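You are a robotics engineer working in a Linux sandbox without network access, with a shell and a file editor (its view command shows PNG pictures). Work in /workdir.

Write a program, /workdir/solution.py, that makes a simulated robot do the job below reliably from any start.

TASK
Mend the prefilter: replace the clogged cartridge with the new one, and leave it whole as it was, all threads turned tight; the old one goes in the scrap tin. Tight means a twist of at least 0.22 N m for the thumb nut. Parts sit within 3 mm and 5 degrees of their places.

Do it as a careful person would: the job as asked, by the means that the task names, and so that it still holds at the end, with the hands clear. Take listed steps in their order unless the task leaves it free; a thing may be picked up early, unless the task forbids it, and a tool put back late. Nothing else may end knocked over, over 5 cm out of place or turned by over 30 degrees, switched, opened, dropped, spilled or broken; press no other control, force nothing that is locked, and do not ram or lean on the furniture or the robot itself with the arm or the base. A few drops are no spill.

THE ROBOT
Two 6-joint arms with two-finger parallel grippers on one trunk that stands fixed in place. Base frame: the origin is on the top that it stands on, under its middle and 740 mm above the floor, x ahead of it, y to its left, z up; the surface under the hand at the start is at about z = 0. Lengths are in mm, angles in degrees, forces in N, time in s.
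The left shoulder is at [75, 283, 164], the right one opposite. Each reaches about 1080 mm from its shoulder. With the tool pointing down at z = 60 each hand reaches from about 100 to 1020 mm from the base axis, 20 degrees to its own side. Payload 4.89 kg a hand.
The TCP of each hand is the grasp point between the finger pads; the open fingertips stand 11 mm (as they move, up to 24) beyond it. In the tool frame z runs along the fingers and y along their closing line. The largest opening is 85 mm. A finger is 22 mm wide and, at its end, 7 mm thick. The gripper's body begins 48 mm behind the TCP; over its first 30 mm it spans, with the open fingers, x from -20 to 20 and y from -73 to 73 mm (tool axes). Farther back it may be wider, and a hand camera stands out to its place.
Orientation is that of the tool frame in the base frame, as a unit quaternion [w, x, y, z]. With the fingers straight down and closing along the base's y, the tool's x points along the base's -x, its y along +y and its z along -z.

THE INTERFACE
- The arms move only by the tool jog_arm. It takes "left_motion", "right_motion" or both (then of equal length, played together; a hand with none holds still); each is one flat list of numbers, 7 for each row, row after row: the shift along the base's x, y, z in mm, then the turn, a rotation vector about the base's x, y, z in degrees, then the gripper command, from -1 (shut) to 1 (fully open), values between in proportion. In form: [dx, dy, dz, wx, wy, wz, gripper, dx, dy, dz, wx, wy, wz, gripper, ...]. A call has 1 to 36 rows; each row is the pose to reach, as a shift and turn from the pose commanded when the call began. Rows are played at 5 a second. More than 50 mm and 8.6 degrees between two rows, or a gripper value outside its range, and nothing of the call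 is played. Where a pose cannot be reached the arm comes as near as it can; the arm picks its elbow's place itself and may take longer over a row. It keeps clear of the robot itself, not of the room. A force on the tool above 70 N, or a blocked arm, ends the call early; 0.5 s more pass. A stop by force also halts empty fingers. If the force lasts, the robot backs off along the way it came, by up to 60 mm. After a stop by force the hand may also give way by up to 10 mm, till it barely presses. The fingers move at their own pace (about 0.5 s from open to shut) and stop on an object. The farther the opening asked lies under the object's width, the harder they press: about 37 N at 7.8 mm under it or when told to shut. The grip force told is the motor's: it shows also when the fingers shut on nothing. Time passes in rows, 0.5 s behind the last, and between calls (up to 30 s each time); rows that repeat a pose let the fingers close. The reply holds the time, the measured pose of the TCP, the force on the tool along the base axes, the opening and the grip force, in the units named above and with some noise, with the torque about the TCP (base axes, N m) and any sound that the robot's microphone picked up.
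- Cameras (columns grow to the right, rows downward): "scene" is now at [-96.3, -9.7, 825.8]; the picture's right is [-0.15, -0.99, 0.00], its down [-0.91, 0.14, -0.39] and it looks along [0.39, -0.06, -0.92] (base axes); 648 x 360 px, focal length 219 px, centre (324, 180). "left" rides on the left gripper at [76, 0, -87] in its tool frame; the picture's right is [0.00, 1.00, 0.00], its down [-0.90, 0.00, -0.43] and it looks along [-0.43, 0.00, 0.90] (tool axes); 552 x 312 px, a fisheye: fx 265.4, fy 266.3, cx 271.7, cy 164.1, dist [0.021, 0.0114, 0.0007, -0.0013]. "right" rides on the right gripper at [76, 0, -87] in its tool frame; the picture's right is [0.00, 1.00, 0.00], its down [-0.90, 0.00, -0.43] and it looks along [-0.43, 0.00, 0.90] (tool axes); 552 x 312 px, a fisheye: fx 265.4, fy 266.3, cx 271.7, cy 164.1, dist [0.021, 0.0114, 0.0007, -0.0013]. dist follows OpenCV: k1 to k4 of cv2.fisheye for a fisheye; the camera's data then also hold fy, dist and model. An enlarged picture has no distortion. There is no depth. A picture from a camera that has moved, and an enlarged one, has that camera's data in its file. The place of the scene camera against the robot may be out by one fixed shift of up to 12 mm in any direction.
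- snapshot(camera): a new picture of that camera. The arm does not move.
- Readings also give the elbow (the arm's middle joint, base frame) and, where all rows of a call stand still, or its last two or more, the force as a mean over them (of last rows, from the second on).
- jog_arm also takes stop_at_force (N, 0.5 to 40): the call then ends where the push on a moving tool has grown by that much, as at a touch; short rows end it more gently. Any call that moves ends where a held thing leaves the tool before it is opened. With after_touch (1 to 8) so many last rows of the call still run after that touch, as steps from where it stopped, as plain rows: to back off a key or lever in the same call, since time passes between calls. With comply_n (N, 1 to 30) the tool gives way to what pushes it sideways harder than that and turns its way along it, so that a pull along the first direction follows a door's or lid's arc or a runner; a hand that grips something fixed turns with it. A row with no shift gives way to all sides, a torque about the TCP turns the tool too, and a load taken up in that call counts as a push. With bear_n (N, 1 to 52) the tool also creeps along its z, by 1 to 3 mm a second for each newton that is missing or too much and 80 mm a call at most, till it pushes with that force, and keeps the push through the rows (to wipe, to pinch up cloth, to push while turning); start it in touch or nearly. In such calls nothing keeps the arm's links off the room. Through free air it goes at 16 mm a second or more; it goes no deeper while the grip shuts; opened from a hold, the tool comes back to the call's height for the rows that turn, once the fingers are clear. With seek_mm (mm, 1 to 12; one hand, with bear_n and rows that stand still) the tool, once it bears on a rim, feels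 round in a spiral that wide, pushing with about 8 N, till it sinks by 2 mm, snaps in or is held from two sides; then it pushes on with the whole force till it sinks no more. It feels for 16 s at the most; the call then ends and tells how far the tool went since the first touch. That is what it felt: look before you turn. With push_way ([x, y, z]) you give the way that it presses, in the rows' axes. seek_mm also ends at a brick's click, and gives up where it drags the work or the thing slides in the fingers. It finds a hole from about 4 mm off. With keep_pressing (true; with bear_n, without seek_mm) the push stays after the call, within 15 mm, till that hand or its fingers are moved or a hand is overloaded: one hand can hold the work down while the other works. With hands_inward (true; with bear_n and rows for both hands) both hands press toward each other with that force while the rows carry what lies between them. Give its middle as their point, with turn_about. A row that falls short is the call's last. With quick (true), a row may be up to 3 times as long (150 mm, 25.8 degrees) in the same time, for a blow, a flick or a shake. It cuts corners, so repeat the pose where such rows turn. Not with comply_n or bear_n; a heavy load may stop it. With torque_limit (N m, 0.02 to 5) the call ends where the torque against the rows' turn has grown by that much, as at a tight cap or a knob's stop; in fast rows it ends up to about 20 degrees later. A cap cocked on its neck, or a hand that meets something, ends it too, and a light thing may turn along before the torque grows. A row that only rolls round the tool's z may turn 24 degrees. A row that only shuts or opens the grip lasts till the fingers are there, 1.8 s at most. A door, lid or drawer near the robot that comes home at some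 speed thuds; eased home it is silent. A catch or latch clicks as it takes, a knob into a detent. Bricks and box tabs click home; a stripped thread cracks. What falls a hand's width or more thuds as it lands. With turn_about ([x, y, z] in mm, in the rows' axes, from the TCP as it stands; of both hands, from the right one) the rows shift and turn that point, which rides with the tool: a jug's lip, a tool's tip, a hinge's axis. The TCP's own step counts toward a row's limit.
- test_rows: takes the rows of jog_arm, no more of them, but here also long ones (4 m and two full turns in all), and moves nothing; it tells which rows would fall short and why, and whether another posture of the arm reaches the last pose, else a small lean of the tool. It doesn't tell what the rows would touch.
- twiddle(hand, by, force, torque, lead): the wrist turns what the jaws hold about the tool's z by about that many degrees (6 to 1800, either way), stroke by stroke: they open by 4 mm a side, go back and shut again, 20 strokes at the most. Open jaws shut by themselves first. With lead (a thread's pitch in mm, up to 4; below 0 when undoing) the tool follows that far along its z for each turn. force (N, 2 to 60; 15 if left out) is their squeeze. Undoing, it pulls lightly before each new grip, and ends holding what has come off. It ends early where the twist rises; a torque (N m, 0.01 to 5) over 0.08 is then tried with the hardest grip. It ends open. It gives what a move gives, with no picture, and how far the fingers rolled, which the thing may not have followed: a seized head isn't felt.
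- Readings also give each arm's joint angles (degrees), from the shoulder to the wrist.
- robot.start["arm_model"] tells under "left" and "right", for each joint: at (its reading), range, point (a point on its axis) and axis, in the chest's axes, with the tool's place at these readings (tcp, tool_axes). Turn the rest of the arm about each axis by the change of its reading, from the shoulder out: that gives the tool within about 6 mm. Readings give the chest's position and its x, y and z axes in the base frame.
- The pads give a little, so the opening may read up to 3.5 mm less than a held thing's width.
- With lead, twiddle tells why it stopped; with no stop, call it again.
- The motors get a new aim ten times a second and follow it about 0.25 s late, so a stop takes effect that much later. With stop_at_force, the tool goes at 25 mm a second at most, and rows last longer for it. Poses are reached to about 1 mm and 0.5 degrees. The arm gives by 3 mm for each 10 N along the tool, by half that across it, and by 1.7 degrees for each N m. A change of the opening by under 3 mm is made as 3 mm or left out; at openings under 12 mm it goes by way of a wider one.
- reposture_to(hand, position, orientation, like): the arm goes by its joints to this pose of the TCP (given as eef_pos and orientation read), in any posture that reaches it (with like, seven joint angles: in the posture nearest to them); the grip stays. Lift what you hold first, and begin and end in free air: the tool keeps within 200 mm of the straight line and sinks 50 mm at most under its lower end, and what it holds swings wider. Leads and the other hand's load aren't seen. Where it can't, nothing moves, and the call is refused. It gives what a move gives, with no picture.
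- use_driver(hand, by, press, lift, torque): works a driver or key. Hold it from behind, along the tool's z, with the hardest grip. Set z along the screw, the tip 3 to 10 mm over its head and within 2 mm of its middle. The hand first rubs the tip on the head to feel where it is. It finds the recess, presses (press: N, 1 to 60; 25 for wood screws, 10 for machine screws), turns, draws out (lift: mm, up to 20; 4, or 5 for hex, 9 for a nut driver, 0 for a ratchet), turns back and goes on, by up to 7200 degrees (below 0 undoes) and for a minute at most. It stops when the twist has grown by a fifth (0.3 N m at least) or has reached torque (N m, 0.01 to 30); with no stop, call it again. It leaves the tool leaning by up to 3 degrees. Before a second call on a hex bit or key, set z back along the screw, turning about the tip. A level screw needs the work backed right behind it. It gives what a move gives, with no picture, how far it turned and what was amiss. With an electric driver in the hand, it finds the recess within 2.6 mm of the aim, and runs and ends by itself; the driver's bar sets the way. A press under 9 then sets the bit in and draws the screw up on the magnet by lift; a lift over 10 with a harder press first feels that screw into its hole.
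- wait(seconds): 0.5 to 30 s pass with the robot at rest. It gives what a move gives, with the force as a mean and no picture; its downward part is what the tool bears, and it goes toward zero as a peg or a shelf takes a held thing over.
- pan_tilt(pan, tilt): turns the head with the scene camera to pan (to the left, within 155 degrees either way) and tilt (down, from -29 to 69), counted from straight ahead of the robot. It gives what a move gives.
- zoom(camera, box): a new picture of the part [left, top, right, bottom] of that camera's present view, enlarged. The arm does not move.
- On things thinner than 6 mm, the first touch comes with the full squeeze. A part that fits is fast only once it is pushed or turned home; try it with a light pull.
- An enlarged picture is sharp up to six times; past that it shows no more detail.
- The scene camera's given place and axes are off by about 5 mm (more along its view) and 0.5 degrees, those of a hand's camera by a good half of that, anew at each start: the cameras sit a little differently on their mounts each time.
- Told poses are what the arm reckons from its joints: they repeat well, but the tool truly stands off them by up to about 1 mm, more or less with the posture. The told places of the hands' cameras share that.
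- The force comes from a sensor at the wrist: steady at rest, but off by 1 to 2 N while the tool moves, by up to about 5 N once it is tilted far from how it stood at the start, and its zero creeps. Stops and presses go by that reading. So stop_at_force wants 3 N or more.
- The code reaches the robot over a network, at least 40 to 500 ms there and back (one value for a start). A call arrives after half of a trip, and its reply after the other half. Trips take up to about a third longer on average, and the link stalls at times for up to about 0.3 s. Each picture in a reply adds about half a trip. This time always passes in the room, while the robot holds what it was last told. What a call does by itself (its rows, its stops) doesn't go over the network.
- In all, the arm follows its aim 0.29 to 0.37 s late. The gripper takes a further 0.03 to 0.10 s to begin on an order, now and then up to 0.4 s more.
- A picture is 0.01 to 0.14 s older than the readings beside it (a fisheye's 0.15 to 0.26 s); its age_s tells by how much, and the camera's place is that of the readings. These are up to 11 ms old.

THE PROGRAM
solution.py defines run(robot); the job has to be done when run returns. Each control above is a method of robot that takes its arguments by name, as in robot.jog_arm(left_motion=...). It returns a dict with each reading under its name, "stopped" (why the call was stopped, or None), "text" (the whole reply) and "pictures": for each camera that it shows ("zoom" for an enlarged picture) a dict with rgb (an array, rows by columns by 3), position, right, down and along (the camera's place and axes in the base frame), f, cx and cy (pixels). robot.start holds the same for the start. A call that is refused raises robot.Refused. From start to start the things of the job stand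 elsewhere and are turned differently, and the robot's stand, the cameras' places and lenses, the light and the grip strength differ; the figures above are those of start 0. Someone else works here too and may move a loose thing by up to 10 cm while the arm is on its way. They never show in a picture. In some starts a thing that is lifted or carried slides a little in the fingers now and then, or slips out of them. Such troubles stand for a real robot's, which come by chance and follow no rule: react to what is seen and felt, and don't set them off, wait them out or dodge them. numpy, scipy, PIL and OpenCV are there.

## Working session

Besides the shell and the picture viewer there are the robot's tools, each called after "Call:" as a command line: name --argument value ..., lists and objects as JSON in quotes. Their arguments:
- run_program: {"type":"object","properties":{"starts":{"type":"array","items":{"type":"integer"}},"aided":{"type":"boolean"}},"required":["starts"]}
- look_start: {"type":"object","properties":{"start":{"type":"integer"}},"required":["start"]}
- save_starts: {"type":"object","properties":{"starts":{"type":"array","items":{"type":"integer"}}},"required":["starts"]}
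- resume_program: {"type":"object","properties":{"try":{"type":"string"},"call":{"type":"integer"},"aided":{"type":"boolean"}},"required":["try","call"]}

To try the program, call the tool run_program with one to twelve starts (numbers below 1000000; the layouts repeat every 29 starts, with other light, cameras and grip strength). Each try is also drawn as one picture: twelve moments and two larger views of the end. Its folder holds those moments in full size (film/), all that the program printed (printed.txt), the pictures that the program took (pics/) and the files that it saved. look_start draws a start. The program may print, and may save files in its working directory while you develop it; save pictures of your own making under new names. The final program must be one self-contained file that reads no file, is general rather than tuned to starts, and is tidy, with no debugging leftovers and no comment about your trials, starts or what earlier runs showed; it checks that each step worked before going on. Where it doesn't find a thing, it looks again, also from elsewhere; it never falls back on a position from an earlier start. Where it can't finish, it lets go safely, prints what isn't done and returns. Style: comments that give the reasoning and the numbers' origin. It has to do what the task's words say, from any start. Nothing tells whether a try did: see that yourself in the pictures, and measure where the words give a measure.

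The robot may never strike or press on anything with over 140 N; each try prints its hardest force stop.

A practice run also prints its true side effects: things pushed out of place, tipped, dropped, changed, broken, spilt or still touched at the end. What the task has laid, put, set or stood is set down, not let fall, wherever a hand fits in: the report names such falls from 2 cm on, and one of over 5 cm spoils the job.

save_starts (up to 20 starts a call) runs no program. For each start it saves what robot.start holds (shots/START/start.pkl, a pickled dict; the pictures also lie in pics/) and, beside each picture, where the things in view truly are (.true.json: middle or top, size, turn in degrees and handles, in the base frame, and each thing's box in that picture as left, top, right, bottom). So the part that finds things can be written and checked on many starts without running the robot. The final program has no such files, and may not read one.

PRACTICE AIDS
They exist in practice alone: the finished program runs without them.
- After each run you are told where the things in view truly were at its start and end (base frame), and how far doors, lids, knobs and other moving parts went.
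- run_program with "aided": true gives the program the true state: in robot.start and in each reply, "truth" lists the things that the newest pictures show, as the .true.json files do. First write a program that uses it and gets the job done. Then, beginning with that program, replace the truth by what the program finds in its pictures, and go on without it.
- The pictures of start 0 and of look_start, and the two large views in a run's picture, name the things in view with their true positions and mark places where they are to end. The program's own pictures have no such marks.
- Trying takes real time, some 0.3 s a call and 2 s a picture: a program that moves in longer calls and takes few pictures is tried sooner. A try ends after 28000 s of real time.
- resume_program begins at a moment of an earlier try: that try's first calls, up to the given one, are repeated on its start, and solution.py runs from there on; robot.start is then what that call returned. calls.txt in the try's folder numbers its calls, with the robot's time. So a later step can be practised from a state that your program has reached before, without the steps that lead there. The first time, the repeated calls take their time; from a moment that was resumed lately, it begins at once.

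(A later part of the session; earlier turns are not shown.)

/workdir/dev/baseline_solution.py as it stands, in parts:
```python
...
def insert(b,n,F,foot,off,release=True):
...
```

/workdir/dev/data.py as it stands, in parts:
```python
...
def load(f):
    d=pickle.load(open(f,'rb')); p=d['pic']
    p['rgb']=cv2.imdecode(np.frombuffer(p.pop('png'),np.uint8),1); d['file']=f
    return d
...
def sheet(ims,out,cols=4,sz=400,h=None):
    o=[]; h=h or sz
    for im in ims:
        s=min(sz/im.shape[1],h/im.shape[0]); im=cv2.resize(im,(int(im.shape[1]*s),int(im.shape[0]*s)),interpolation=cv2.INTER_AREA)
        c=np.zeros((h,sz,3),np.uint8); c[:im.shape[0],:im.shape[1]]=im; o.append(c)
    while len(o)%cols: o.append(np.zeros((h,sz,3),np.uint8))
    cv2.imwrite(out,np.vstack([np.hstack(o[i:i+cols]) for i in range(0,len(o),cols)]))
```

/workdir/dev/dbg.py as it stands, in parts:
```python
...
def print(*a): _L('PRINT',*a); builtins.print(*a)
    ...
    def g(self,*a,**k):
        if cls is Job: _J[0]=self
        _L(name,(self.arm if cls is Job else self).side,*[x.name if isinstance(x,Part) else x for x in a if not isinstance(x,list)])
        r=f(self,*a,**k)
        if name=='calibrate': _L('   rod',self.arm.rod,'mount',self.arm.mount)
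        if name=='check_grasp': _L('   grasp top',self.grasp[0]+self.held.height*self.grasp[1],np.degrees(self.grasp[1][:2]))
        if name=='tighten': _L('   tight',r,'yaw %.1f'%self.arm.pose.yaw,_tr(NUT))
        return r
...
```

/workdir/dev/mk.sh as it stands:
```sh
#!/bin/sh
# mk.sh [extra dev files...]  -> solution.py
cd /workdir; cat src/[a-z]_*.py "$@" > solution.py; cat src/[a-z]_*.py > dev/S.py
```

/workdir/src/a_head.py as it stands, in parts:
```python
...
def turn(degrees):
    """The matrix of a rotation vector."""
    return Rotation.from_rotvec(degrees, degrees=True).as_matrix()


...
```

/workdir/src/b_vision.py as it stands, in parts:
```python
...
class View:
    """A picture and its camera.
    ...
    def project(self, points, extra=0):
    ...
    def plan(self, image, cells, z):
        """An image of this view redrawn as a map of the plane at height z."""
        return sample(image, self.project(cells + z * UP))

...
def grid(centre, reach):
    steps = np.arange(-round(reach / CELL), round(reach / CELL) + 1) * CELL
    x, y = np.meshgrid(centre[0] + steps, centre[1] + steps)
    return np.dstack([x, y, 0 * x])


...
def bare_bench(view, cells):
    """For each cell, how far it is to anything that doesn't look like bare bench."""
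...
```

```bash
cd /workdir; cat src/d_job.py
```

```text
# ------------------------------------------------------------------- the job

BENCH, BENCH_REACH = np.array([330.0, -20, 0]), 360     # the part of the bench that is searched
STROKE = 280        # of the wrist's 350 degrees
TRIES = 4           # goes at one step before giving up

# The hand as boxes in the tool frame: least and greatest x, half width in y
# (None: just outside the opening) and how far it reaches below the TCP.
HAND = ((-12, 12, None, 24),        # fingers
        (-20, 20, 73, -20),         # their links
        (-45, 45, 45, -78),         # body
        (45, 110, 32, -55))         # camera


class Job:
    def __init__(self, robot):
        self.robot = robot
        readings = dict(robot.start)
        self.left, self.right = (Arm(robot, readings, side) for side in ('left', 'right'))
        self.arm = self.left        # the one at work; the other one rests
        self.places = {}            # each part's foot, as last seen
        self.rod = None
        self.tin = None             # middle, yaw
        self.head_shift = np.zeros(3)       # what the head camera is off by
        self.cells = grid(BENCH, BENCH_REACH)
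        self.bare = None            # for each cell, how far the bench is bare round it
        self.tight = False

    # Where things are.

    def on_rod(self, part):
        return apart(self.places[part], self.rod) < 12

    def fitted(self, part):
        foot = self.places[part]
        return apart(foot, self.rod) < 2.5 and abs(foot[2] - part.seat) < 1.8

    def in_tin(self, part):
        middle, yaw = self.tin
        return (np.abs((self.places[part] - middle) @ turn(yaw * UP))[:2] < TIN_SIZE / 2 - 15).all()

    def obstacles(self, but):
        """Everything but one part, as upright cylinders: middle, radius, height."""
        things = [(self.rod, 80, 36), (self.rod, 33, FILTER.height), (self.tin[0], 95, TIN_RIM)]
        return things + [(foot, part.face[1] + 3, foot[2] + part.height)
                         for part, foot in self.places.items() if part is not but]

    def yaws(self, part, foot):
        """Yaws for gripping the part there, those first that keep the hand clear."""
        tcp = foot + (part.height + part.lift) * UP
        others = [thing for thing in self.obstacles(part) if apart(thing[0], foot) > 12]

        def cost(yaw):
            gap = 25        # more than this is as good as any
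            for middle, radius, height in others:
                x, y, _ = (middle - tcp) @ axes_of(Pose(tcp, yaw))
                for least, greatest, half, below in HAND:
                    if tcp[2] - below < height + 8:
                        half = half or (part.width + PLAY) / 2 + 10
                        away = np.hypot(max(least - x, x - greatest, 0), max(abs(y) - half, 0))
                        gap = min(gap, away - radius)
            # Near yaw 0 the camera and the links keep away from the leaflet at the back.
            return abs(yaw) / 12 - gap

        return sorted(range(-135, 136, 15), key=cost)

    def survey(self):
        """The bench through the head camera, with both arms out of its way."""
        self.arm.rest()
        view = View(self.arm.call('snapshot', camera='scene')['pictures']['scene'])
        corners = view.project(BENCH + np.array([[x, y, 0] for x in (-260, 290) for y in (-400, 400)]))
        box = np.r_[np.maximum(corners.min(0), 0), np.minimum(corners.max(0), view.log.shape[1::-1])]
        picture = self.arm.call('zoom', camera='scene', box=[int(edge) for edge in box])['pictures']['zoom']
        return View({**picture, 'position': picture['position'] + self.head_shift})

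    def lookouts(self):
        """Views of the bench from the hands, for what the head camera misses."""
        for arm, x, y in ((self.left, 330, 60), (self.left, 330, 300), (self.left, 220, 100),
                          (self.right, 380, -230), (self.right, 330, -60)):
            self.use(arm)
            way = arm.route(Pose(np.array([x, y, 380.0]), 0))
            if way:
                arm.travel(way)
                yield arm.snapshot()

    def views(self):
        yield self.survey()
        yield from self.lookouts()

    def confirm(self, part, feet):
        """Enlarge each guess; note and return the first at which the part really stands."""
        for foot in feet:
            if any(apart(foot, place) < 20 for other, place in self.places.items()
                   if other is not part and place[2] < 20 and other.edges is part.edges):
                continue            # that is the other cartridge
            seen = self.arm.inspect(part, foot, rise=4)
            # The height tells a part from its picture in the leaflet.
            if seen and abs(seen.foot[2] - foot[2]) < 8:
                self.places[part] = seen.foot
                return seen
        return None

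    def glance(self):
        """Look round from where the hand is, and note what has been moved."""
        view = self.arm.snapshot()
        middle, yaw, score = find_tin(view, self.tin[0], 110)
        if score > 0.72:            # the leaflet's panels and the planks make up to 0.6
            self.tin = middle, yaw
        for part, foot in self.places.items():
            if part is not self.arm.held and not self.on_rod(part):
                feet = guesses(view, part, foot, 110)
                if all(apart(guess, foot) > 10 for guess in feet):
                    self.confirm(part, feet[:1])
        return view

    def search(self, part):
        """Find a part that isn't where it was last seen."""
        if self.on_rod(part) or apart(self.places[part], self.rod) < 60:
            self.arm.travel_to(Pose(at_height(self.rod, TRAVEL), 0))
            if self.confirm(part, [at_height(self.rod, part.seat + 4 * (part is NUT))]):
                return
        for view in self.views():
            for guess in guesses(view, part, BENCH, BENCH_REACH):
                if self.reach([Pose(at_height(guess, TRAVEL), yaw) for yaw in (0, -90, 90, -135, 135)]):
                    if self.confirm(part, guesses(self.arm.snapshot(), part, guess, 10)[:1]):
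                        return
        raise Mishap(f'the {part.name} is nowhere to be seen')

    # Choosing an arm.

    def use(self, arm):
        if arm is not self.arm:
            self.arm.rest()
            self.arm = arm

    def reach(self, poses, either_arm=True):
        """Bring a hand over the first of these poses that it can get to, and return that."""
        other = self.right if self.arm is self.left else self.left
        for arm in (self.arm, other) if either_arm else (self.arm,):
            self.use(arm)
            for pose in poses:
                way = arm.route(pose)
                if way:
                    arm.travel(way)
                    return pose
        return None

    # Getting ready.

    def get_ready(self):
        self.right.rest()
        self.left.rest()
        self.arm.call('pan_tilt', pan=-5, tilt=64)      # the bench between the two shoulders
        rough = next((guess for view in self.views()
                      for guess in guesses(view, FILTER, BENCH, BENCH_REACH)[:1]), None)
        if rough is None:
            raise Mishap('the prefilter is nowhere to be seen')
        for arm in (self.right, self.left):
            self.use(arm)
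            self.calibrate(rough)
        self.rod = self.left.rod
        self.places = {part: at_height(self.rod, part.seat) for part in (NUT, HOUSING, DISC, OLD)}
        view = self.survey()
        for guess in guesses(view, FILTER, self.rod, 0)[:1]:
            self.head_shift += self.rod - guess
        view = self.survey()
        self.bare = bare_bench(view, self.cells)
        self.seek_tin()
        new = next((guess for view in self.views()
                    for guess in guesses(view, NEW, BENCH, BENCH_REACH)[:1]), None)
        if new is None:
            raise Mishap('the new cartridge is nowhere to be seen')
        self.places[NEW] = new

    def seek_tin(self):
        for view in self.views():
            middle, yaw, score = find_tin(view, BENCH, BENCH_REACH - 60)
            if score > 0.72:
                self.tin = middle, yaw
                return
        raise Mishap('the scrap tin is nowhere to be seen')

    def calibrate(self, rough):
        """Find the rod's axis and the camera's mount together.

        The filter stands still while the wrist turns over it, so whatever of it
        seems to turn along is the camera's error; two heights part the camera's
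        shift from its turn.
        """
        arm = self.arm
        arm.travel_to(Pose(at_height(rough, TRAVEL), 0))
        found = guesses(arm.snapshot(), FILTER, rough, 20)
        if not found:
            raise Mishap('the hand camera does not see the prefilter')
        rod, views, sightings = found[0], [], []
        low = FILTER.height + HOVER
        for z, yaw in ((TRAVEL, 0), (TRAVEL, -100), (low, -100), (low, 0), (low, 100)):
            arm.settle(Pose(at_height(rod, z), yaw), 100)
            views.append(arm.close_up(rod + 165 * UP, 58))
            sightings.append(measure(views[-1], FILTER, rod, rise=4))
            if sightings[-1] is None:
                raise Mishap('the hand camera cannot make out the prefilter')
        # First without the turn: each view shows the rod off by the camera's shift.
        matrix = np.vstack([np.c_[np.eye(3)[:, :2], -view.hand[1]] for view in views])
        x, y, *shift = np.linalg.lstsq(matrix, np.concatenate([s.foot for s in sightings]), rcond=None)[0]
        for view in views:
            view.mount = arm.mount + np.r_[shift, 0, 0, 0]
        best = fit(views, FILTER, np.array([x, y, 0]), sightings[-1].axes, rise=0.6, calibrate=True)
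        if best.quality < 0.6:
            raise Mishap('the views of the prefilter do not agree')
        arm.rod, arm.mount = at_height(best.foot, 0), best.mount

    # Picking up.

    def approach(self, part, either_arm=True):
        """Bring the open hand close over the part and measure where it stands."""
        for _ in range(5):
            foot = self.places[part]
            tcp = foot + (part.height + part.lift) * UP
            pose = self.reach([Pose(tcp, yaw) for yaw in self.yaws(part, foot)], either_arm)
            if pose is None:
                raise Mishap(f'the {part.name} is out of reach')
            self.arm.open_for(part)
            if not self.on_rod(part):
                if not self.confirm(part, guesses(self.glance(), part, foot, 110)):
                    self.search(part)
                    continue
                if apart(self.places[part], foot) > 10:
                    continue        # it has been moved: choose arm and yaw anew
            self.arm.lower(Pose(self.places[part] + (part.height + HOVER) * UP, pose.yaw))
            if self.look_closely(part) and apart(self.places[part], self.arm.tcp) < 10:
                return
            if self.on_rod(part):
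                self.search(part)
        raise Mishap(f'the {part.name} keeps getting away')

    def look_closely(self, part):
        seen = self.arm.inspect(part, self.places[part], rise=3)
        if seen:
            self.places[part] = seen.foot
        return seen

    def grip(self, part):
        """From close over the part, take hold of it."""
        arm, foot = self.arm, self.places[part]
        if part is NUT and self.on_rod(part):
            foot = at_height(arm.rod, foot[2])
        yaw = arm.pose.yaw
        arm.settle(Pose(at_height(foot, arm.tcp[2]), yaw))
        pose = Pose(foot + (part.height + part.lift) * UP, yaw)
        if arm.feel(pose, 8):
            raise Mishap(f'the fingers met something beside the {part.name}')
        arm.settle(pose)
        arm.clamp(part)

    # Putting down.

    def let_go(self):
        """Open the fingers, back off and see that the part stands."""
        arm, part = self.arm, self.arm.held
        self.places[part] = arm.foot
        arm.open_for(part)
        arm.go(arm.shifted((HOVER - part.lift) * UP), 60)
        if not self.look_closely(part):
            raise Mishap(f'the {part.name} does not stand where it was put')

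    def set_down(self, spot, yaw):
        """From over the spot, stand the held part on it."""
        arm, part = self.arm, self.arm.held
        arm.lower(arm.holding_at(spot + 15 * UP, yaw))
        if not arm.feel(arm.holding_at(spot - 8 * UP, yaw), 4, speed=15):
            arm.check_grasp()
            raise Mishap(f'the {part.name} felt nothing under it')
        if arm.foot[2] > spot[2] + 3:
            arm.check_grasp()
            if arm.foot[2] > spot[2] + 3:
                raise Mishap(f'something lies under the {part.name}')
        self.let_go()

    def parking_spots(self, part):
        """Spots of bare bench, those first that leave room for the hand and are near the filter."""
        cells, bare = self.cells[::14, ::14], self.bare[::14, ::14]
        room = np.min([np.linalg.norm((cells - middle)[..., :2], axis=2) - radius
                       for middle, radius, _ in self.obstacles(part)], axis=0)
        # 85 from the next thing lets the open hand, 73 to each side, in at any yaw.
        score = np.minimum(room, 85) + np.minimum(bare, 70) - np.linalg.norm(cells - self.rod, axis=2) / 10
        # Keep well inside the reach: off the head's post and the arms' own bases.
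        score[(cells[..., 0] < 170) | (np.abs(cells[..., 1]) > 290) | (room < 45) | (bare < 40)] = 0
        return [cells[np.unravel_index(k, score.shape)]
                for k in np.argsort(-score, axis=None)[:25] if score.flat[k] > 0]

    def park(self):
        """Stand the held part on free bench."""
        arm, part = self.arm, self.arm.held
        arm.rise()
        arm.check_grasp()
        for _ in range(4):
            spots = [(spot, yaw) for spot in self.parking_spots(part) for yaw in self.yaws(part, spot)[:1]]
            poses = [arm.holding_at(spot, yaw) for spot, yaw in spots]
            pose = self.reach(poses, either_arm=False)
            if pose is None:
                break
            spot, yaw = next(place for place, own in zip(spots, poses) if own is pose)
            self.glance()
            if all(apart(spot, middle) > radius + 45 for middle, radius, _ in self.obstacles(part)):
                arm.check_grasp()
                return self.set_down(spot, yaw)
        raise Mishap(f'there is no free spot for the {part.name}')

    def tin_spots(self):
        """Spots on the tin's floor, from its middle outward, with 10 mm to spare at the walls."""
        middle, yaw = self.tin
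        offsets = [(x, y, TIN_FLOOR) for x in (0, -18, 18, -35, 35) for y in (0, -20, 20)]
        return [(middle + turn(yaw * UP) @ offset, hand)
                for offset in sorted(offsets, key=np.linalg.norm) for hand in (0, -70, 70, -135, 135)]

    def choose_arm_for_tin(self):
        self.seek_tin()
        for spot, yaw in self.tin_spots():
            for arm in (self.left, self.right):
                if arm.route(Pose(spot + (OLD.height + OLD.lift) * UP, yaw)):
                    return self.use(arm)
        raise Mishap('the scrap tin is out of reach')

    def scrap(self):
        """Stand the held cartridge in the tin."""
        arm = self.arm
        arm.rise()
        arm.check_grasp()
        for _ in range(4):
            spots, expected = self.tin_spots(), self.tin[0]
            poses = [arm.holding_at(spot, yaw) for spot, yaw in spots]
            pose = self.reach(poses, either_arm=False)
            if pose is None:
                break
            spot, yaw = next(place for place, own in zip(spots, poses) if own is pose)
            # The cartridge hides a side of the tin, so less of the rim has to do.
            middle, tin_yaw, score = find_tin(arm.snapshot(), expected, 110)
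            if score < 0.55:
                break
            self.tin = middle, tin_yaw
            if apart(middle, expected) < 5:
                arm.check_grasp()
                return self.set_down(spot, yaw)
        raise Mishap('the tin is not to be reached where it was')

    def bring_over_rod(self):
        """Hold the part upright over the rod's tip, as it sits in the fingers now."""
        arm = self.arm
        arm.rise()
        arm.travel_to(arm.holding_at(at_height(arm.rod, CARRY), 0))
        arm.go(arm.holding_at(at_height(arm.rod, CARRY), 0), 100)
        arm.check_grasp()
        arm.settle(arm.holding_at(at_height(arm.rod, ROD_TOP + 8), 0))

    def fit_on_rod(self):
        """Slide the held part down the rod to its seat."""
        arm, part = self.arm, self.arm.held
        self.bring_over_rod()
        goal = arm.holding_at(at_height(arm.rod, part.seat - 6), 0)
        for force in (8, 8, 15, 25):
            touched = arm.feel(goal, force)
            if touched and arm.foot[2] < part.seat + 2.5:
                return self.let_go()
            arm.check_grasp()
            if touched and arm.foot[2] < part.seat + 2.5:
                return self.let_go()
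            if touched:
                # It stands on a chamfer or a rim: feel round for the way in.
                arm.play([0, 0, 0, 0, 0, 0, arm.grip] * 3, bear_n=force, seek_mm=4)
            goal = arm.shifted((part.seat - 6 - arm.foot[2]) * UP)
        raise Mishap(f'the {part.name} does not go down to its seat')

    # The nut.

    def regrip_nut(self, wrist):
        """Let go of the nut on the rod, wind the wrist back and grip it squarely again."""
        arm = self.arm
        arm.open_for(NUT)
        arm.wind_to(wrist)
        arm.settle(Pose(at_height(arm.rod, self.places[NUT][2] + NUT.height + NUT.lift), arm.pose.yaw))
        arm.clamp(NUT)

    def turn_nut(self, angle, **options):
        """Turn the held nut along its thread.  Tells whether a limit ended that."""
        before = self.arm.pose.yaw
        stopped = self.arm.spin(angle, lead=PITCH, **options)
        self.places[NUT] = self.places[NUT] + (self.arm.pose.yaw - before) / 360 * PITCH * UP
        return stopped

    def thread_holds(self):
        # The arm gives 3 mm for 10 N, so a nut on its thread stops this pull within 8 mm.
        return self.arm.feel(self.arm.shifted(8 * UP), 7, speed=15)

    def unscrew(self):
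        """Turn the nut, held on the rod, till it comes off."""
        # The rod stands 12 mm out of the housing: no more turns than that can be needed.
        for _ in range(int((ROD_TOP - NUT.seat) / PITCH * 360 / STROKE)):
            self.regrip_nut(-STROKE / 2)
            self.turn_nut(STROKE, step=20)
            if not self.thread_holds():
                self.arm.go(self.arm.shifted(15 * UP), 60)
                return self.arm.wind_to(0)
        raise Mishap('the nut does not come off')

    def start_thread(self):
        """Set the held nut on the rod's tip and turn it till the thread has caught."""
        arm = self.arm
        self.bring_over_rod()
        for _ in range(4):
            arm.wind_to(STROKE / 2)
            arm.check_grasp()
            # The nut's own tilt shows only to 2 degrees; less than 4 is left to the thread.
            if arm.grasp[1][2] > -np.cos(np.radians(4)) or np.hypot(*arm.grasp[0][:2]) > 2.5:
                raise Mishap('the nut has slid in the fingers')
            top = arm.grasp[0] + NUT.height * arm.grasp[1]
            arm.grasp = top + NUT.height * UP, -UP
            arm.settle(arm.holding_at(at_height(arm.rod, ROD_TOP + 5), arm.pose.yaw))
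            if not arm.feel(arm.shifted(-18 * UP), 5, speed=10):
                raise Mishap('the nut missed the rod')
            # A nut that runs true takes next to no twist; a cocked one binds.
            binds = arm.spin(-STROKE, step=12, bear_n=5, torque_limit=0.15)
            self.places[NUT] = arm.foot + 1.5 * UP      # the push of 5 N bends the arm by that
            if binds:
                arm.wind_to(STROKE / 2 + 20)
            if self.thread_holds():
                return
            arm.go(arm.shifted(8 * UP), 60)
        raise Mishap('the nut does not catch the thread')

    def screw_on(self):
        """Run the held nut down on the housing and tighten it."""
        arm = self.arm
        if not self.on_rod(NUT) or not self.thread_holds():
            self.start_thread()
        self.let_go()
        self.grip(NUT)
        for _ in range(int((ROD_TOP - NUT.seat) / PITCH * 360 / STROKE)):
            self.regrip_nut(STROKE / 2)
            # Running takes 0.02 N m, so 0.14 is the seat.
            if self.turn_nut(-STROKE, step=12, torque_limit=0.14) and self.tighten():
                return self.let_go()
        raise Mishap('the nut does not come tight')

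    def tighten(self):
        """Pull the seated nut tight with a fresh grip.  Tells whether it took the twist."""
        self.regrip_nut(60)
        # The twist's reading chatters by nearly as much as the twist itself, so the
        # limit is about twice the 0.22 N m asked for.  A few degrees more make sure
        # of it and are well short of harming the thread.
        self.tight = self.turn_nut(-45, step=3, torque_limit=0.5)
        if self.tight:
            self.turn_nut(-10, step=2.5)
        return self.tight

    # The steps.

    def take_off(self, part):
        self.approach(part)
        if self.on_rod(part):
            self.grip(part)
            if part is NUT:
                self.unscrew()
            self.park()

    def discard(self):
        self.choose_arm_for_tin()
        self.approach(OLD, either_arm=False)
        if not self.in_tin(OLD):
            self.grip(OLD)
            self.scrap()
        self.check_tin()

    def check_tin(self):
        self.arm.rise()
        self.glance()
        if not self.in_tin(OLD):
            raise Mishap('the clogged cartridge is not in the tin')

    def put_on(self, part):
        self.approach(part)
        if not self.fitted(part):
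            self.grip(part)
            self.fit_on_rod()
        if not self.fitted(part):
            raise Mishap(f'the {part.name} does not sit in its place')

    def fasten(self):
        self.approach(NUT)
        self.grip(NUT)
        self.screw_on()
        if not (self.tight and self.fitted(NUT)):
            raise Mishap('the nut is tight before it is down on the housing')

    def recover(self):
        """After a mishap: free the hand, without letting anything fall."""
        arm = self.arm
        if arm.held is NUT and apart(arm.tcp, self.rod) < 12 and self.thread_holds():
            arm.open_for(NUT)
        if arm.held:
            self.park()
        elif arm.opening < 80 and arm.grip < -0.9:
            arm.set_jaws(0.6)
        arm.rise()
        arm.wind_to(0) if abs(arm.joint(-1)) > 135 else None

    def persist(self, step):
        for attempt in range(TRIES):
            try:
                if attempt:
                    self.recover()
                step()
                return True
            except Mishap as mishap:
                print(f'Mishap: {mishap}.')
        return False

    def stand_back(self):
        try:
            self.recover()
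            self.arm.rest()
        except Mishap as mishap:
            print(f'Could not stand back: {mishap}.')


def run(robot):
    job = Job(robot)
    steps = [('find the things', job.get_ready),
             ('unscrew the thumb nut', lambda: job.take_off(NUT)),
             ('take off the housing', lambda: job.take_off(HOUSING)),
             ('take off the sealing disc', lambda: job.take_off(DISC)),
             ('put the clogged cartridge in the scrap tin', job.discard),
             ('fit the new cartridge', lambda: job.put_on(NEW)),
             ('fit the sealing disc', lambda: job.put_on(DISC)),
             ('fit the housing', lambda: job.put_on(HOUSING)),
             ('screw the thumb nut tight', job.fasten)]
    while steps and job.persist(steps[0][1]):
        steps.pop(0)
    job.stand_back()
    print('Not done: ' + '; '.join(name for name, _ in steps) + '.' if steps else 'The prefilter is mended.')
```

```bash
cd /workdir; cat dev/data.py; cat dev/vd.py; cat dev/fk.py; cat /tmp/t9.py; ls runs | tail -40; ls runs/024_start149 runs/024_start149/pics | head -40
```

```text
import pickle,glob,cv2,numpy as np
def load(f):
    d=pickle.load(open(f,'rb')); p=d['pic']
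    p['rgb']=cv2.imdecode(np.frombuffer(p.pop('png'),np.uint8),1); d['file']=f
    return d
def loadall(pat): return [load(f) for f in sorted(glob.glob(pat))]
def bgr(d,txt=None):
    im=d['pic']['rgb'][:,:,::-1].copy(); cv2.putText(im,txt or d['file'].split('/')[-1][2:-4],(5,22),0,0.8,(0,255,255),2); return im
def sheet(ims,out,cols=4,sz=400,h=None):
    o=[]; h=h or sz
    for im in ims:
        s=min(sz/im.shape[1],h/im.shape[0]); im=cv2.resize(im,(int(im.shape[1]*s),int(im.shape[0]*s)),interpolation=cv2.INTER_AREA)
        c=np.zeros((h,sz,3),np.uint8); c[:im.shape[0],:im.shape[1]]=im; o.append(c)
    while len(o)%cols: o.append(np.zeros((h,sz,3),np.uint8))
    cv2.imwrite(out,np.vstack([np.hstack(o[i:i+cols]) for i in range(0,len(o),cols)]))
import sys; sys.path.insert(0,'/workdir/dev')
from data import *
from scipy.spatial.transform import Rotation
import S as V
np.set_printoptions(precision=2,suppress=True,linewidth=200)
NAMES={'thumb nut':V.NUT,'filter housing':V.HOUSING,'sealing disc':V.DISC,'clogged cartridge':V.OLD,'new cartridge':V.NEW}
def mkview(d,err=np.array([76.,0,-87,0,0,0])):
    if 'scene' in d['tag']: return V.View(d['pic'])
    w,x,y,z=d['quat']; return V.View(d['pic'],(np.array(d['pos']),Rotation.from_quat([x,y,z,w]).as_matrix(),d['w']),err)
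def foot(d,n):
    t=d['truth'][n]; return np.array([*t['centre'][:2],t['foot_top_z'][0]])
def draw(view,part,s,txt='',window=1):
    im=cv2.resize(view.picture['rgb'][:,:,::-1],None,fx=2,fy=2,interpolation=cv2.INTER_CUBIC)
    ex=s.mount-view.mount; m=V.match(view,part,s.foot,s.axes,ex,window)
    if m:
        uv=view.project(s.foot+m[0]@s.axes.T,ex)
        e=((uv-m[1])*m[2]).sum(1)
        for p,w,ee in zip(uv,m[3],e): cv2.circle(im,tuple(int(round((c*2+.5)*8)) for c in p),20,(0,255,0) if w>.4 and abs(ee)<.45 else (0,255,255) if w>.4 else (255,0,255),-1,cv2.LINE_AA,3)
    cv2.putText(im,txt,(5,35),0,1.1,(0,255,255),2); return im
import pickle,numpy as np
from scipy.spatial.transform import Rotation as R
from scipy.optimize import least_squares
np.set_printoptions(precision=0,suppress=True,linewidth=200)
M=pickle.load(open('/workdir/shots/0/start.pkl','rb'))['arm_model']
def fk(side,q):
    m=M[side]; Rm=np.eye(3); t=np.zeros(3); pts=[]
    for i in range(7):
        p=np.array(m['point'][i]); pts.append(Rm@p+t+[0,0,164])
        if i==2: continue
        r=R.from_rotvec(np.array(m['axis'][i])*(q[i]-m['at'][i]),degrees=True).as_matrix()
        t=Rm@(p-r@p)+t; Rm=Rm@r
    return Rm@np.array(m['tcp'])+t+[0,0,164], Rm@np.array(m['tool_axes']).T, np.array(pts)
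def ik(side,q0,pos,ax):
    def c(q):
        p,a,_=fk(side,q); return np.r_[p-pos,200*R.from_matrix(a@ax.T).as_rotvec(),q[2]]
    r=least_squares(c,q0); return r.x,r.cost
import sys,time; sys.path.insert(0,'/workdir/dev')
from vd import *
N={'thumbnut':'thumb nut','sealingdisc':'sealing disc','housing':'filter housing','newcartridge':'new cartridge','cloggedcartridge':'clogged cartridge'}
def vw(d): return V.View(d['pic'],d['hand'],d['mount'])
def cen(part,f,a): return f+a[:,2]*part.height/2
ims=[]
for f in sorted(glob.glob('/workdir/runs/023_*/d_*wide_*.pkl')):
    d=load(f); nm=d['tag'][5:]; part=NAMES[N[nm]]; t=d['truth'][N[nm]]; c=np.array(t['centre'])
    if c[2]>100: continue
    far=load(glob.glob(f.rsplit('/',1)[0]+'/d_*far_'+nm+'.pkl')[0]); nf=glob.glob(f.rsplit('/',1)[0]+'/d_*near_'+nm+'.pkl')
    t0=time.time(); G=V.fallen_guesses(vw(d),part,V.at_height(c+[20,-30,0],0),110); t1=time.time()
    st=V.measure(vw(far),part,V.at_height(c,0),rise=4)
    s=f"{f.split('/')[3][9:]:>3} {nm[:7]:7} t{t['tilt']:3d} {t1-t0:.1f}s "+('ST q%.2f z%.0f '%(st.quality,st.foot[2]) if st else '')
    best=None
    for sc,ft,ax in G[:4]:
        m=V.measure_fallen(vw(far),part,ft,ax)
        s+='| %.2f t%.0f d%.0f>q%.2f t%.0f d%.0f z%.0f'%(sc,V.tilt_of(ax),V.apart(cen(part,ft,ax),c),m.quality,V.tilt_of(m.axes),V.apart(cen(part,m.foot,m.axes),c),cen(part,m.foot,m.axes)[2]-c[2])
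        if best is None or m.quality>best.quality: best=m
    print(s)
    if best is not None and t['tilt']>5: ims.append(draw(vw(far),part,best,'%.2f'%best.quality,2))
sheet(ims[:35],'/tmp/a.png',7,260)
019_start6
019_start61
019_start75
020_start0
021_start0
022_start122
022_start123
022_start125
022_start128
022_start130
022_start132
022_start133
022_start135
022_start139
022_start141
022_start142
022_start144
023_start0
023_start1
023_start10
023_start19
023_start2
023_start20
023_start3
023_start4
023_start5
023_start8
024_start146
024_start147
024_start148
024_start149
024_start150
024_start153
024_start155
024_start156
024_start158
024_start160
024_start163
024_start165
025_start3
runs/024_start149:
calls.txt
film
film.png
log.txt
pics
printed.txt
solution.py

runs/024_start149/pics:
000_left.json
000_left.png
000_right.json
000_right.png
000_scene.json
000_scene.png
001_left.json
001_left.png
002_right.json
002_right.png
009_scene.json
009_scene.png
010_zoom.json
010_zoom.png
013_right.json
013_right.png
016_zoom.json
016_zoom.png
018_zoom.json
018_zoom.png
023_zoom.json
023_zoom.png
028_zoom.json
028_zoom.png
033_zoom.json
033_zoom.png
041_left.json
041_left.png
045_zoom.json
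045_zoom.png
```

```bash
cd /workdir; cat dev/x1.py; cat dev/ev.sh; python3 - <<'E'
import pickle,json
s=pickle.load(open('shots/0/start.pkl','rb'))
for j in s['arm_model']['left']['joints'] if 'joints' in s['arm_model']['left'] else [s['arm_model']['left']]: print(j)
import glob
f=glob.glob('shots/0/pics/*scene.true.json')[0]
for t in json.load(open(f))['things'] if isinstance(json.load(open(f)),dict) else json.load(open(f)): print(t)
E
```

```text
# ---- dev: dataset of toppled parts
import pickle
_cnt=[0]
def _save(job,tag,view):
    p=dict(view.picture); p['png']=cv2.imencode('.png',p.pop('rgb'))[1].tobytes()
    pickle.dump(dict(tag=tag,pic=p,hand=view.hand,mount=view.mount,truth=dict(_K)),open('d_%03d_%s.pkl'%(_cnt[0],tag),'wb')); _cnt[0]+=1
def run(robot):
    job=Job(robot); job.persist(job.get_ready)
    rng=np.random.default_rng(int(abs(robot.start['left_eef_pos'][0])*10))
    _save(job,'scene_ref',job.survey())
    for part in (NUT,HOUSING,DISC,OLD,NEW):
        def step():
            job.approach(part); job.grip(part)
            if part is NUT: job.unscrew()
            arm=job.arm; arm.rise()
            spots=job.parking_spots(part)
            spot=next(s for s in spots if arm.route(Pose(at_height(s,TRAVEL),0)))
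            ang=rng.uniform(30,100) if part.height<30 else rng.uniform(25,60)
            yaw=rng.uniform(30,80) if arm.side=='left' else -60
            arm.travel_to(Pose(at_height(spot,TRAVEL),yaw))
            z=TRAVEL
            if part.height>30: z=part.height+60; ang=min(ang,40)
            try:
                arm.go(Pose(at_height(spot,z),yaw,turn([0,ang,0])))
            except Mishap as m: _L('short',m)
            arm.held=None; arm.set_jaws(1)
            r=arm.call('wait',seconds=4)
            arm.go(Pose(at_height(spot,TRAVEL),0))
            job.survey(); t=_K[_TN[part.name]]
            _L('DROP',part.name,'at',spot,'ang %.0f'%ang,t)
            job.places[part]=at_height(t['centre'],0)
        job.persist(step)
    v=job.survey(); _save(job,'scene_all',v)
    for part in (NUT,HOUSING,DISC,OLD,NEW):
        t=_K[_TN[part.name]]; c=np.array(t['centre']); nm=part.name.replace(' ','')
        _L('END',part.name,t)
        if c[2]<0: continue
        try:
            if job.reach([Pose(at_height(c+rng.uniform(-15,15,3),TRAVEL),y) for y in (0,-90,90,-135,135)]) is None: continue
            arm=job.arm
            _save(job,'wide_'+nm,arm.snapshot()); _save(job,'far_'+nm,arm.close_up(c,part.height/2+45))
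            arm.lower(arm.shifted((t['foot_top_z'][1]+90-arm.tcp[2])*UP))
            _save(job,'near_'+nm,arm.close_up(c,part.height/2+45))
        except Mishap as m: _L('fail',m)
#!/bin/sh
# ev.sh runprefix : mishaps and the stop lines before them
cd /workdir; for d in runs/$1_*; do echo "== $d $(tail -1 $d/log.txt | cut -c1-70)"; grep -hE "left the tool|Mishap|TEXT|stopped in row.*(blocked|limit at)" $d/log.txt | sed 's/stop stopped in row//; s/; the commanded pose is now the measured one//; s/PRINT Mishap://; s/the held thing left the tool/LEFT/' | grep -v "slipped out" | cut -c1-${2:-170} | head -${3:-8}; done
{'at': [-6.29, -13.27, 0.01, 88.87, 75.64, 89.99, -6.28], 'range': [[-170.0, 170.0], [-95.0, 112.0], [0.0, 0.0], [2.0, 164.0], [-66.0, 273.0], [-170.0, 170.0], [-175.0, 175.0]], 'point': [[60.0, 420.0, 0.0], [75.1, 282.8, 0.0], [75.1, 282.8, 0.0], [-36.2, 402.4, 413.7], [341.2, 443.9, 511.2], [355.1, 317.7, 511.2], [454.6, 328.7, 411.3]], 'axis': [[0.0, 0.0, -1.0], [-0.1095, 0.994, 0.0], [0.0, 0.0, 0.0], [-0.1095, 0.994, 0.0], [0.1095, -0.994, 0.0], [0.994, 0.1095, 0.0008], [-0.0008, 0.0001, 1.0]], 'slides': [False, False, False, False, False, False, False], 'tcp': [454.7, 328.6, 269.2], 'tool_axes': [[-1.0, -0.0001, -0.0008], [-0.0001, 1.0, -0.0001], [0.0008, -0.0001, -1.0]]}
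{'name': 'new cartridge', 'centre': [171.0, 98.0, 48.0], 'size': [48.0, 48.0, 95.0], 'yaw': 122.0, 'tilt': 0, 'foot_top_z': [0.0, 95.0], 'box': [274, 190, 291, 210]}
{'name': 'sealing disc', 'centre': [340.0, 120.0, 130.0], 'size': [50.0, 50.0, 18.0], 'yaw': -90.0, 'tilt': 0, 'foot_top_z': [121.0, 139.0]}
{'name': 'filter housing', 'centre': [340.0, 120.0, 94.0], 'size': [66.0, 66.0, 136.0], 'yaw': -90.0, 'tilt': 0, 'foot_top_z': [26.0, 162.0], 'box': [258, 140, 283, 170]}
{'name': 'thumb nut', 'centre': [340.0, 120.0, 173.0], 'size': [38.0, 38.0, 22.0], 'yaw': -90.0, 'tilt': 0, 'foot_top_z': [162.0, 184.0], 'box': [260, 138, 271, 148]}
{'name': 'clogged cartridge', 'centre': [340.0, 120.0, 74.0], 'size': [48.0, 48.0, 95.0], 'yaw': -90.0, 'tilt': 0, 'foot_top_z': [26.0, 121.0], 'box': [264, 151, 281, 169]}
{'name': 'scrap', 'top': [317.0, -116.0, 4.0], 'size': [144.0, 114.0], 'yaw': 4.0}
{'name': 'leaflet', 'centre': [555.0, 251.0, 133.0], 'size': [420.0, 193.0, 265.0], 'yaw': -98.0, 'tilt': 0, 'foot_top_z': [0.0, 265.0], 'box': [160, 68, 291, 147]}
{'name': 'scrap tin', 'centre': [317.0, -116.0, 18.0], 'size': [150.0, 120.0, 35.0], 'yaw': 4.0, 'tilt': 0, 'foot_top_z': [0.0, 35.0], 'box': [315, 142, 352, 182]}
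```

```bash
cd /workdir; dev/mk.sh dev/dbg.py; cat > /tmp/t10.py <<'E'
import sys,json; sys.path.insert(0,'/workdir/dev')
from vd import *
ims=[]
for f in sorted(glob.glob('/workdir/runs/023_*/d_*scene_ref.pkl')):
    d=load(f); v=V.View(d['pic']); cells=V.grid(V.BENCH,V.BENCH_REACH)
    b=V.bare_bench(v,cells); im=v.plan(d['pic']['rgb'],cells,0)[:,:,::-1].copy()
    im[b==0]=im[b==0]//2+np.array([0,0,120],np.uint8)
    t=d['truth'].get('leaflet')
    if t:
        c=np.array(t['centre'][:2]); R=V.turn(t['yaw']*V.UP)[:2,:2]
        P=np.array([c+R@np.array([a*210,bb*96]) for a,bb in((1,1),(1,-1),(-1,-1),(-1,1))])
        cv2.polylines(im,[np.int32((P-cells[0,0,:2])/V.CELL)],True,(0,255,0),2)
    ims.append(np.ascontiguousarray(im.transpose(1,0,2)[::-1,::-1]))
sheet(ims,'/tmp/a.png',5,380)
for k in range(29):
    T={}
    for f in glob.glob(f'/workdir/shots/{k}/pics/*.true.json'):
        j=json.load(open(f)); 
        for t in (j['things'] if isinstance(j,dict) else j): T[t['name']]=t
    L=T.get('leaflet'); g=lambda n:np.array(T[n]['centre'][:2]) if n in T else None
    if L:
        c=np.array(L['centre'][:2]); R=V.turn(L['yaw']*V.UP)[:2,:2]
        P=np.array([c+R@np.array([a*210,bb*96]) for a,bb in((1,1),(1,-1),(-1,-1),(-1,1))])
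        print(k,g('filter housing'),g('new cartridge'),g('scrap tin'),c,L['yaw'],'minx',P[P[:,0].argmin()].round())
E
python3 /tmp/t10.py
```

```text
0 [340. 120.] [171.  98.] [ 317. -116.] [555. 251.] -98.0 minx [431.  56.]
1 [290. 120.] [359.  13.] [ 415. -146.] [551. 280.] -97.0 minx [430.  83.]
2 [340.  70.] [196. -38.] None [647. 119.] -101.0 minx [513. -69.]
3 [340. 120.] [428.  30.] [ 395. -123.] [656. 159.] -96.0 minx [539. -40.]
4 [340.  70.] [220.  87.] [ 394. -172.] [633. 110.] -95.0 minx [519. -91.]
5 [340. 120.] [240.  55.] [ 365. -161.] [528. 264.] -89.0 minx [428. 472.]
6 [290.  70.] [411. -17.] None [607.  55.] -83.0 minx [486. 252.]
7 [290. 120.] [300. -15.] None [562. 257.] -85.0 minx [448. 458.]
8 [290.  70.] [232. -83.] None [574. 171.] -84.0 minx [457. 370.]
9 [340.  20.] [ 168. -100.] [ 330. -291.] [595. -87.] -104.0 minx [ 451. -268.]
10 [340. 120.] [146.  19.] [ 307. -213.] [544.  21.] -96.0 minx [ 427. -178.]
11 [240.  70.] [ 174. -100.] [ 298. -221.] [533. 148.] -89.0 minx [433. 356.]
12 [340.  20.] [369. -86.] None [567.  77.] -78.0 minx [429. 262.]
13 [340. 120.] [221. -22.] None [578. 245.] -105.0 minx [431.  67.]
14 [340.  20.] [ 402. -134.] None [591. -23.] -96.0 minx [ 474. -222.]
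15 [340.  20.] [ 399. -120.] [ 368. -309.] [636. -39.] -79.0 minx [502. 149.]
16 [340. 120.] [123.  30.] [418. -70.] [656.  61.] -90.0 minx [ 560. -149.]
17 [290.  70.] [149. -56.] None [511. -28.] -88.0 minx [408. 179.]
18 [340. 120.] [299.   3.] None [617. 110.] -102.0 minx [479. -75.]
19 [340. 120.] [448. 181.] None [671.  64.] -88.0 minx [568. 271.]
20 [340. 120.] [258.  47.] [428. -68.] [682. 201.] -89.0 minx [582. 409.]
21 [290. 120.] [161. 101.] [ 346. -226.] [594. 266.] -84.0 minx [477. 465.]
22 [290. 120.] [265. -74.] [ 368. -228.] [521. 272.] -82.0 minx [397. 467.]
23 [340. 120.] [232. -25.] None [569.  20.] -81.0 minx [441. 212.]
24 [340.  70.] [259. -35.] [ 352. -173.] [607.  84.] -104.0 minx [463. -97.]
26 [340. 120.] [394.  -1.] None [602. 244.] -89.0 minx [502. 452.]
27 [290.  20.] [260. -96.] None [541. 163.] -74.0 minx [391. 338.]
28 [290. 120.] [244. -18.] None [498. 235.] -72.0 minx [342. 405.]
```

View /tmp/a.png

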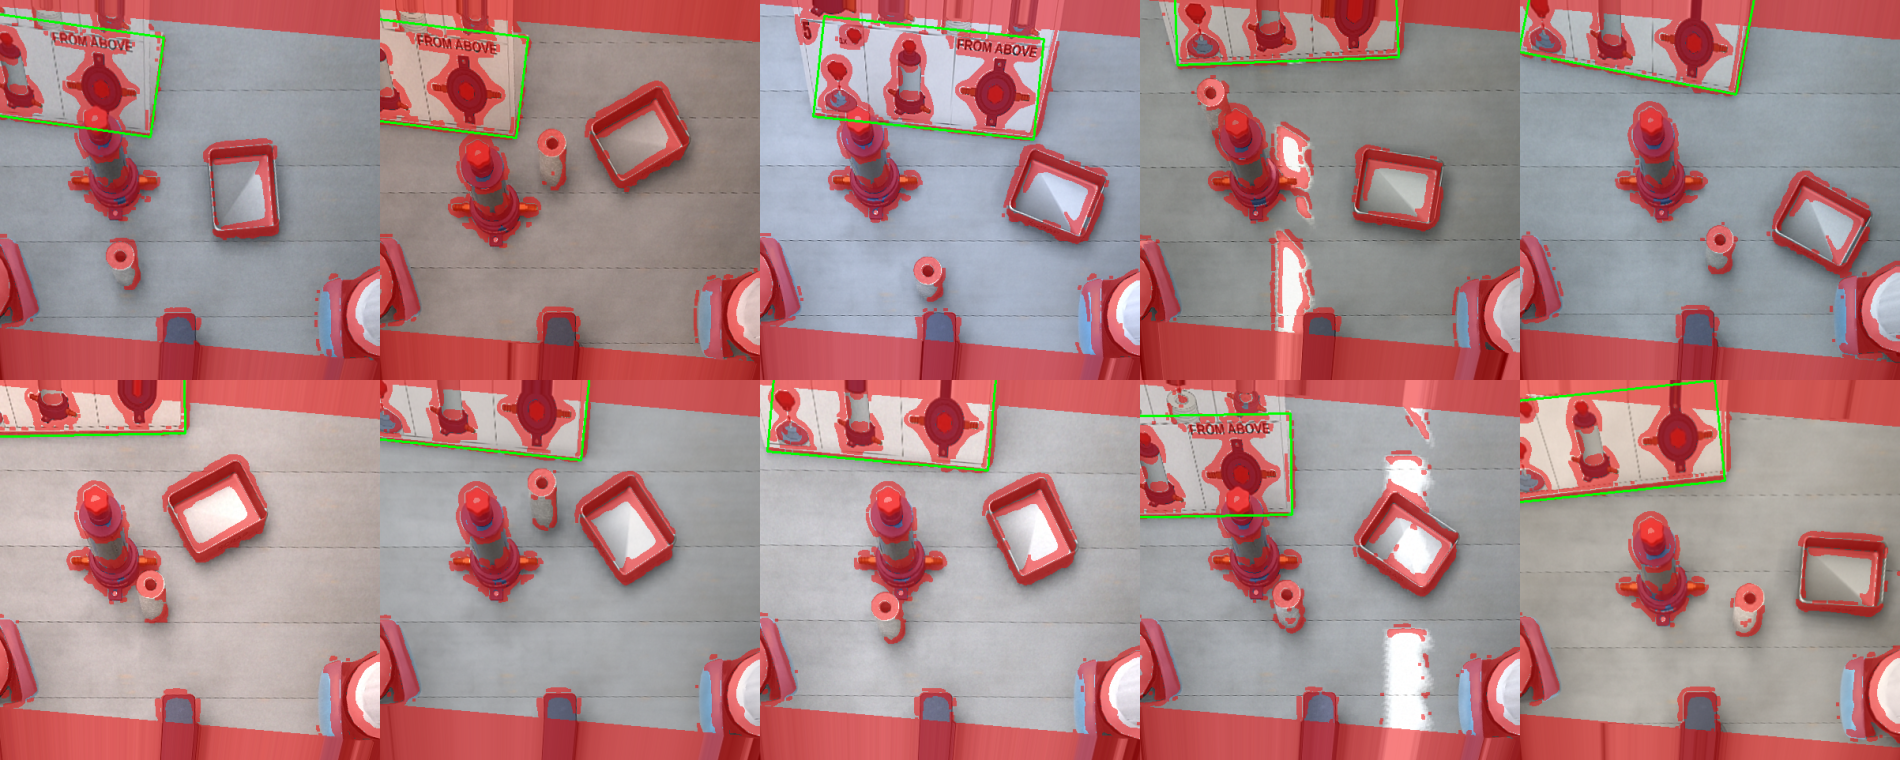

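```bash
cd /workdir; cat > /tmp/t11.py <<'E'
import sys,json; sys.path.insert(0,'/workdir/dev')
from vd import *
ims=[]
for st in (149,133,150,155):
    r=glob.glob(f'/workdir/runs/02[24]_start{st}')[0]
    f=sorted(glob.glob(r+'/pics/*_scene.png'))[-1]
    j=json.load(open(f[:-3]+'json')); j['rgb']=cv2.imread(f)[:,:,::-1]
    if st==149: print({k:v for k,v in j.items() if k!='rgb'})
    v=V.View(j); im=cv2.resize(cv2.imread(f),None,fx=1.5,fy=1.5)
    for x in range(-200,1001,200):
        for y in range(-800,801,200):
            p=v.project(np.array([x,y,0.]))*1.5; cv2.circle(im,(int(p[0]),int(p[1])),3 if (x or y) else 6,(0,255,0),-1)
    ims.append(im)
sheet(ims,'/tmp/a.png',2,972,540)
E
python3 /tmp/t11.py; grep -h "END" runs/023_*/log.txt | sed "s/'size.*'tilt'/tilt/; s/'foot_top.*//; s/{'name'.*'centre'://" | cut -c1-90
```

```text
{'position': [-91.6, -6.0, 829.0], 'right': [-0.0879, -0.9961, 0.0], 'down': [-0.8956, 0.079, -0.4378], 'along': [0.4361, -0.0385, -0.8991], 'f': 255.6, 'cx': 324.0, 'cy': 180.0, 'age_s': 0.015}
[490 #283] END thumb nut  [55.0, 73.0, 13.0], tilt: 51, 
[503 #289] END housing  [199.0, 207.0, 33.0], tilt: 90, 
[514 #296] END sealing disc  [452.0, -81.0, 9.0], tilt: 0, 
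[528 #303] END clogged cartridge  [414.0, 293.0, 24.0], tilt: 90, 
[541 #310] END new cartridge  [194.0, 26.0, 24.0], tilt: 90, 
[410 #229] END thumb nut  [199.0, 148.0, 13.0], tilt: 51, 
[421 #235] END housing  [260.0, -24.0, 33.0], tilt: 90, 
[431 #242] END sealing disc  [359.0, 248.0, 9.0], tilt: 0, 
[444 #249] END clogged cartridge  [207.0, -142.0, 24.0], tilt: 90, 
[457 #256] END new cartridge  [518.0, -45.0, 24.0], tilt: 90, 
[446 #239] END thumb nut  [51.0, 31.0, 15.0], tilt: 61, 
[459 #244] END housing  [221.0, 236.0, 33.0], tilt: 90, 
[470 #251] END sealing disc  [350.0, 273.0, 9.0], tilt: 180, 
[483 #258] END clogged cartridge  [292.0, -2.0, 24.0], tilt: 90, 
[495 #265] END new cartridge  [230.0, 59.0, 24.0], tilt: 90, 
[403 #235] END thumb nut  [153.0, 47.0, 11.0], tilt: 180, 
[415 #241] END housing  [188.0, 172.0, 33.0], tilt: 90, 
[425 #248] END sealing disc  [451.0, -45.0, 9.0], tilt: 0, 
[438 #255] END clogged cartridge  [409.0, 293.0, 24.0], tilt: 90, 
[449 #262] END new cartridge  [314.0, 304.0, 24.0], tilt: 90, 
[428 #235] END thumb nut  [68.0, -247.0, 11.0], tilt: 180, 
[428 #235] END housing  [228.0, 203.0, 33.0], tilt: 90, 
[440 #241] END sealing disc  [270.0, 111.0, 9.0], tilt: 0, 
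[453 #248] END clogged cartridge  [452.0, 228.0, 24.0], tilt: 90, 
[465 #255] END new cartridge  [432.0, -64.0, 24.0], tilt: 90, 
[435 #237] END thumb nut  [59.0, 111.0, 11.0], tilt: 0, 
[448 #243] END housing  [210.0, 221.0, 33.0], tilt: 90, 
[460 #250] END sealing disc  [367.0, 231.0, 9.0], tilt: 0, 
[473 #257] END clogged cartridge  [444.0, 237.0, 48.0], tilt: 0, 
[482 #264] END new cartridge  [250.0, -25.0, 24.0], tilt: 90, 
[395 #240] END thumb nut  [165.0, 131.0, 13.0], tilt: 51, 
[405 #246] END housing  [421.0, 289.0, 33.0], tilt: 90, 
[416 #253] END sealing disc  [217.0, -19.0, 302.0], tilt: 72, 
[427 #259] END clogged cartridge  [243.0, 260.0, 24.0], tilt: 90, 
[436 #265] END new cartridge  [163.0, -243.0, 24.0], tilt: 90, 
[464 #235] END thumb nut  [-9.0, -327.0, 11.0], tilt: 180, 
[464 #235] END housing  [265.0, -43.0, 33.0], tilt: 90, 
[479 #241] END sealing disc  [382.0, 191.0, 9.0], tilt: 0, 
[494 #248] END clogged cartridge  [154.0, 124.0, 24.0], tilt: 90, 
[507 #255] END new cartridge  [204.0, 178.0, 48.0], tilt: 0, 
[500 #255] END thumb nut  [154.0, 420.0, 11.0], tilt: 180, 
[500 #255] END housing  [190.0, 175.0, 33.0], tilt: 90, 
[519 #261] END sealing disc  [506.0, -144.0, 14.0], tilt: 136, 
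[534 #268] END clogged cartridge  [508.0, -6.0, 24.0], tilt: 90, 
[547 #275] END new cartridge  [133.0, -118.0, 24.0], tilt: 90, 
[401 #239] END thumb nut  [125.0, 34.0, 13.0], tilt: 51, 
[412 #245] END housing  [236.0, 225.0, 33.0], tilt: 90, 
[422 #252] END sealing disc  [262.0, -136.0, 9.0], tilt: 180, 
[435 #259] END clogged cartridge  [437.0, -46.0, 24.0], tilt: 90, 
[445 #266] END new cartridge  [406.0, 236.0, 24.0], tilt: 90, 
```

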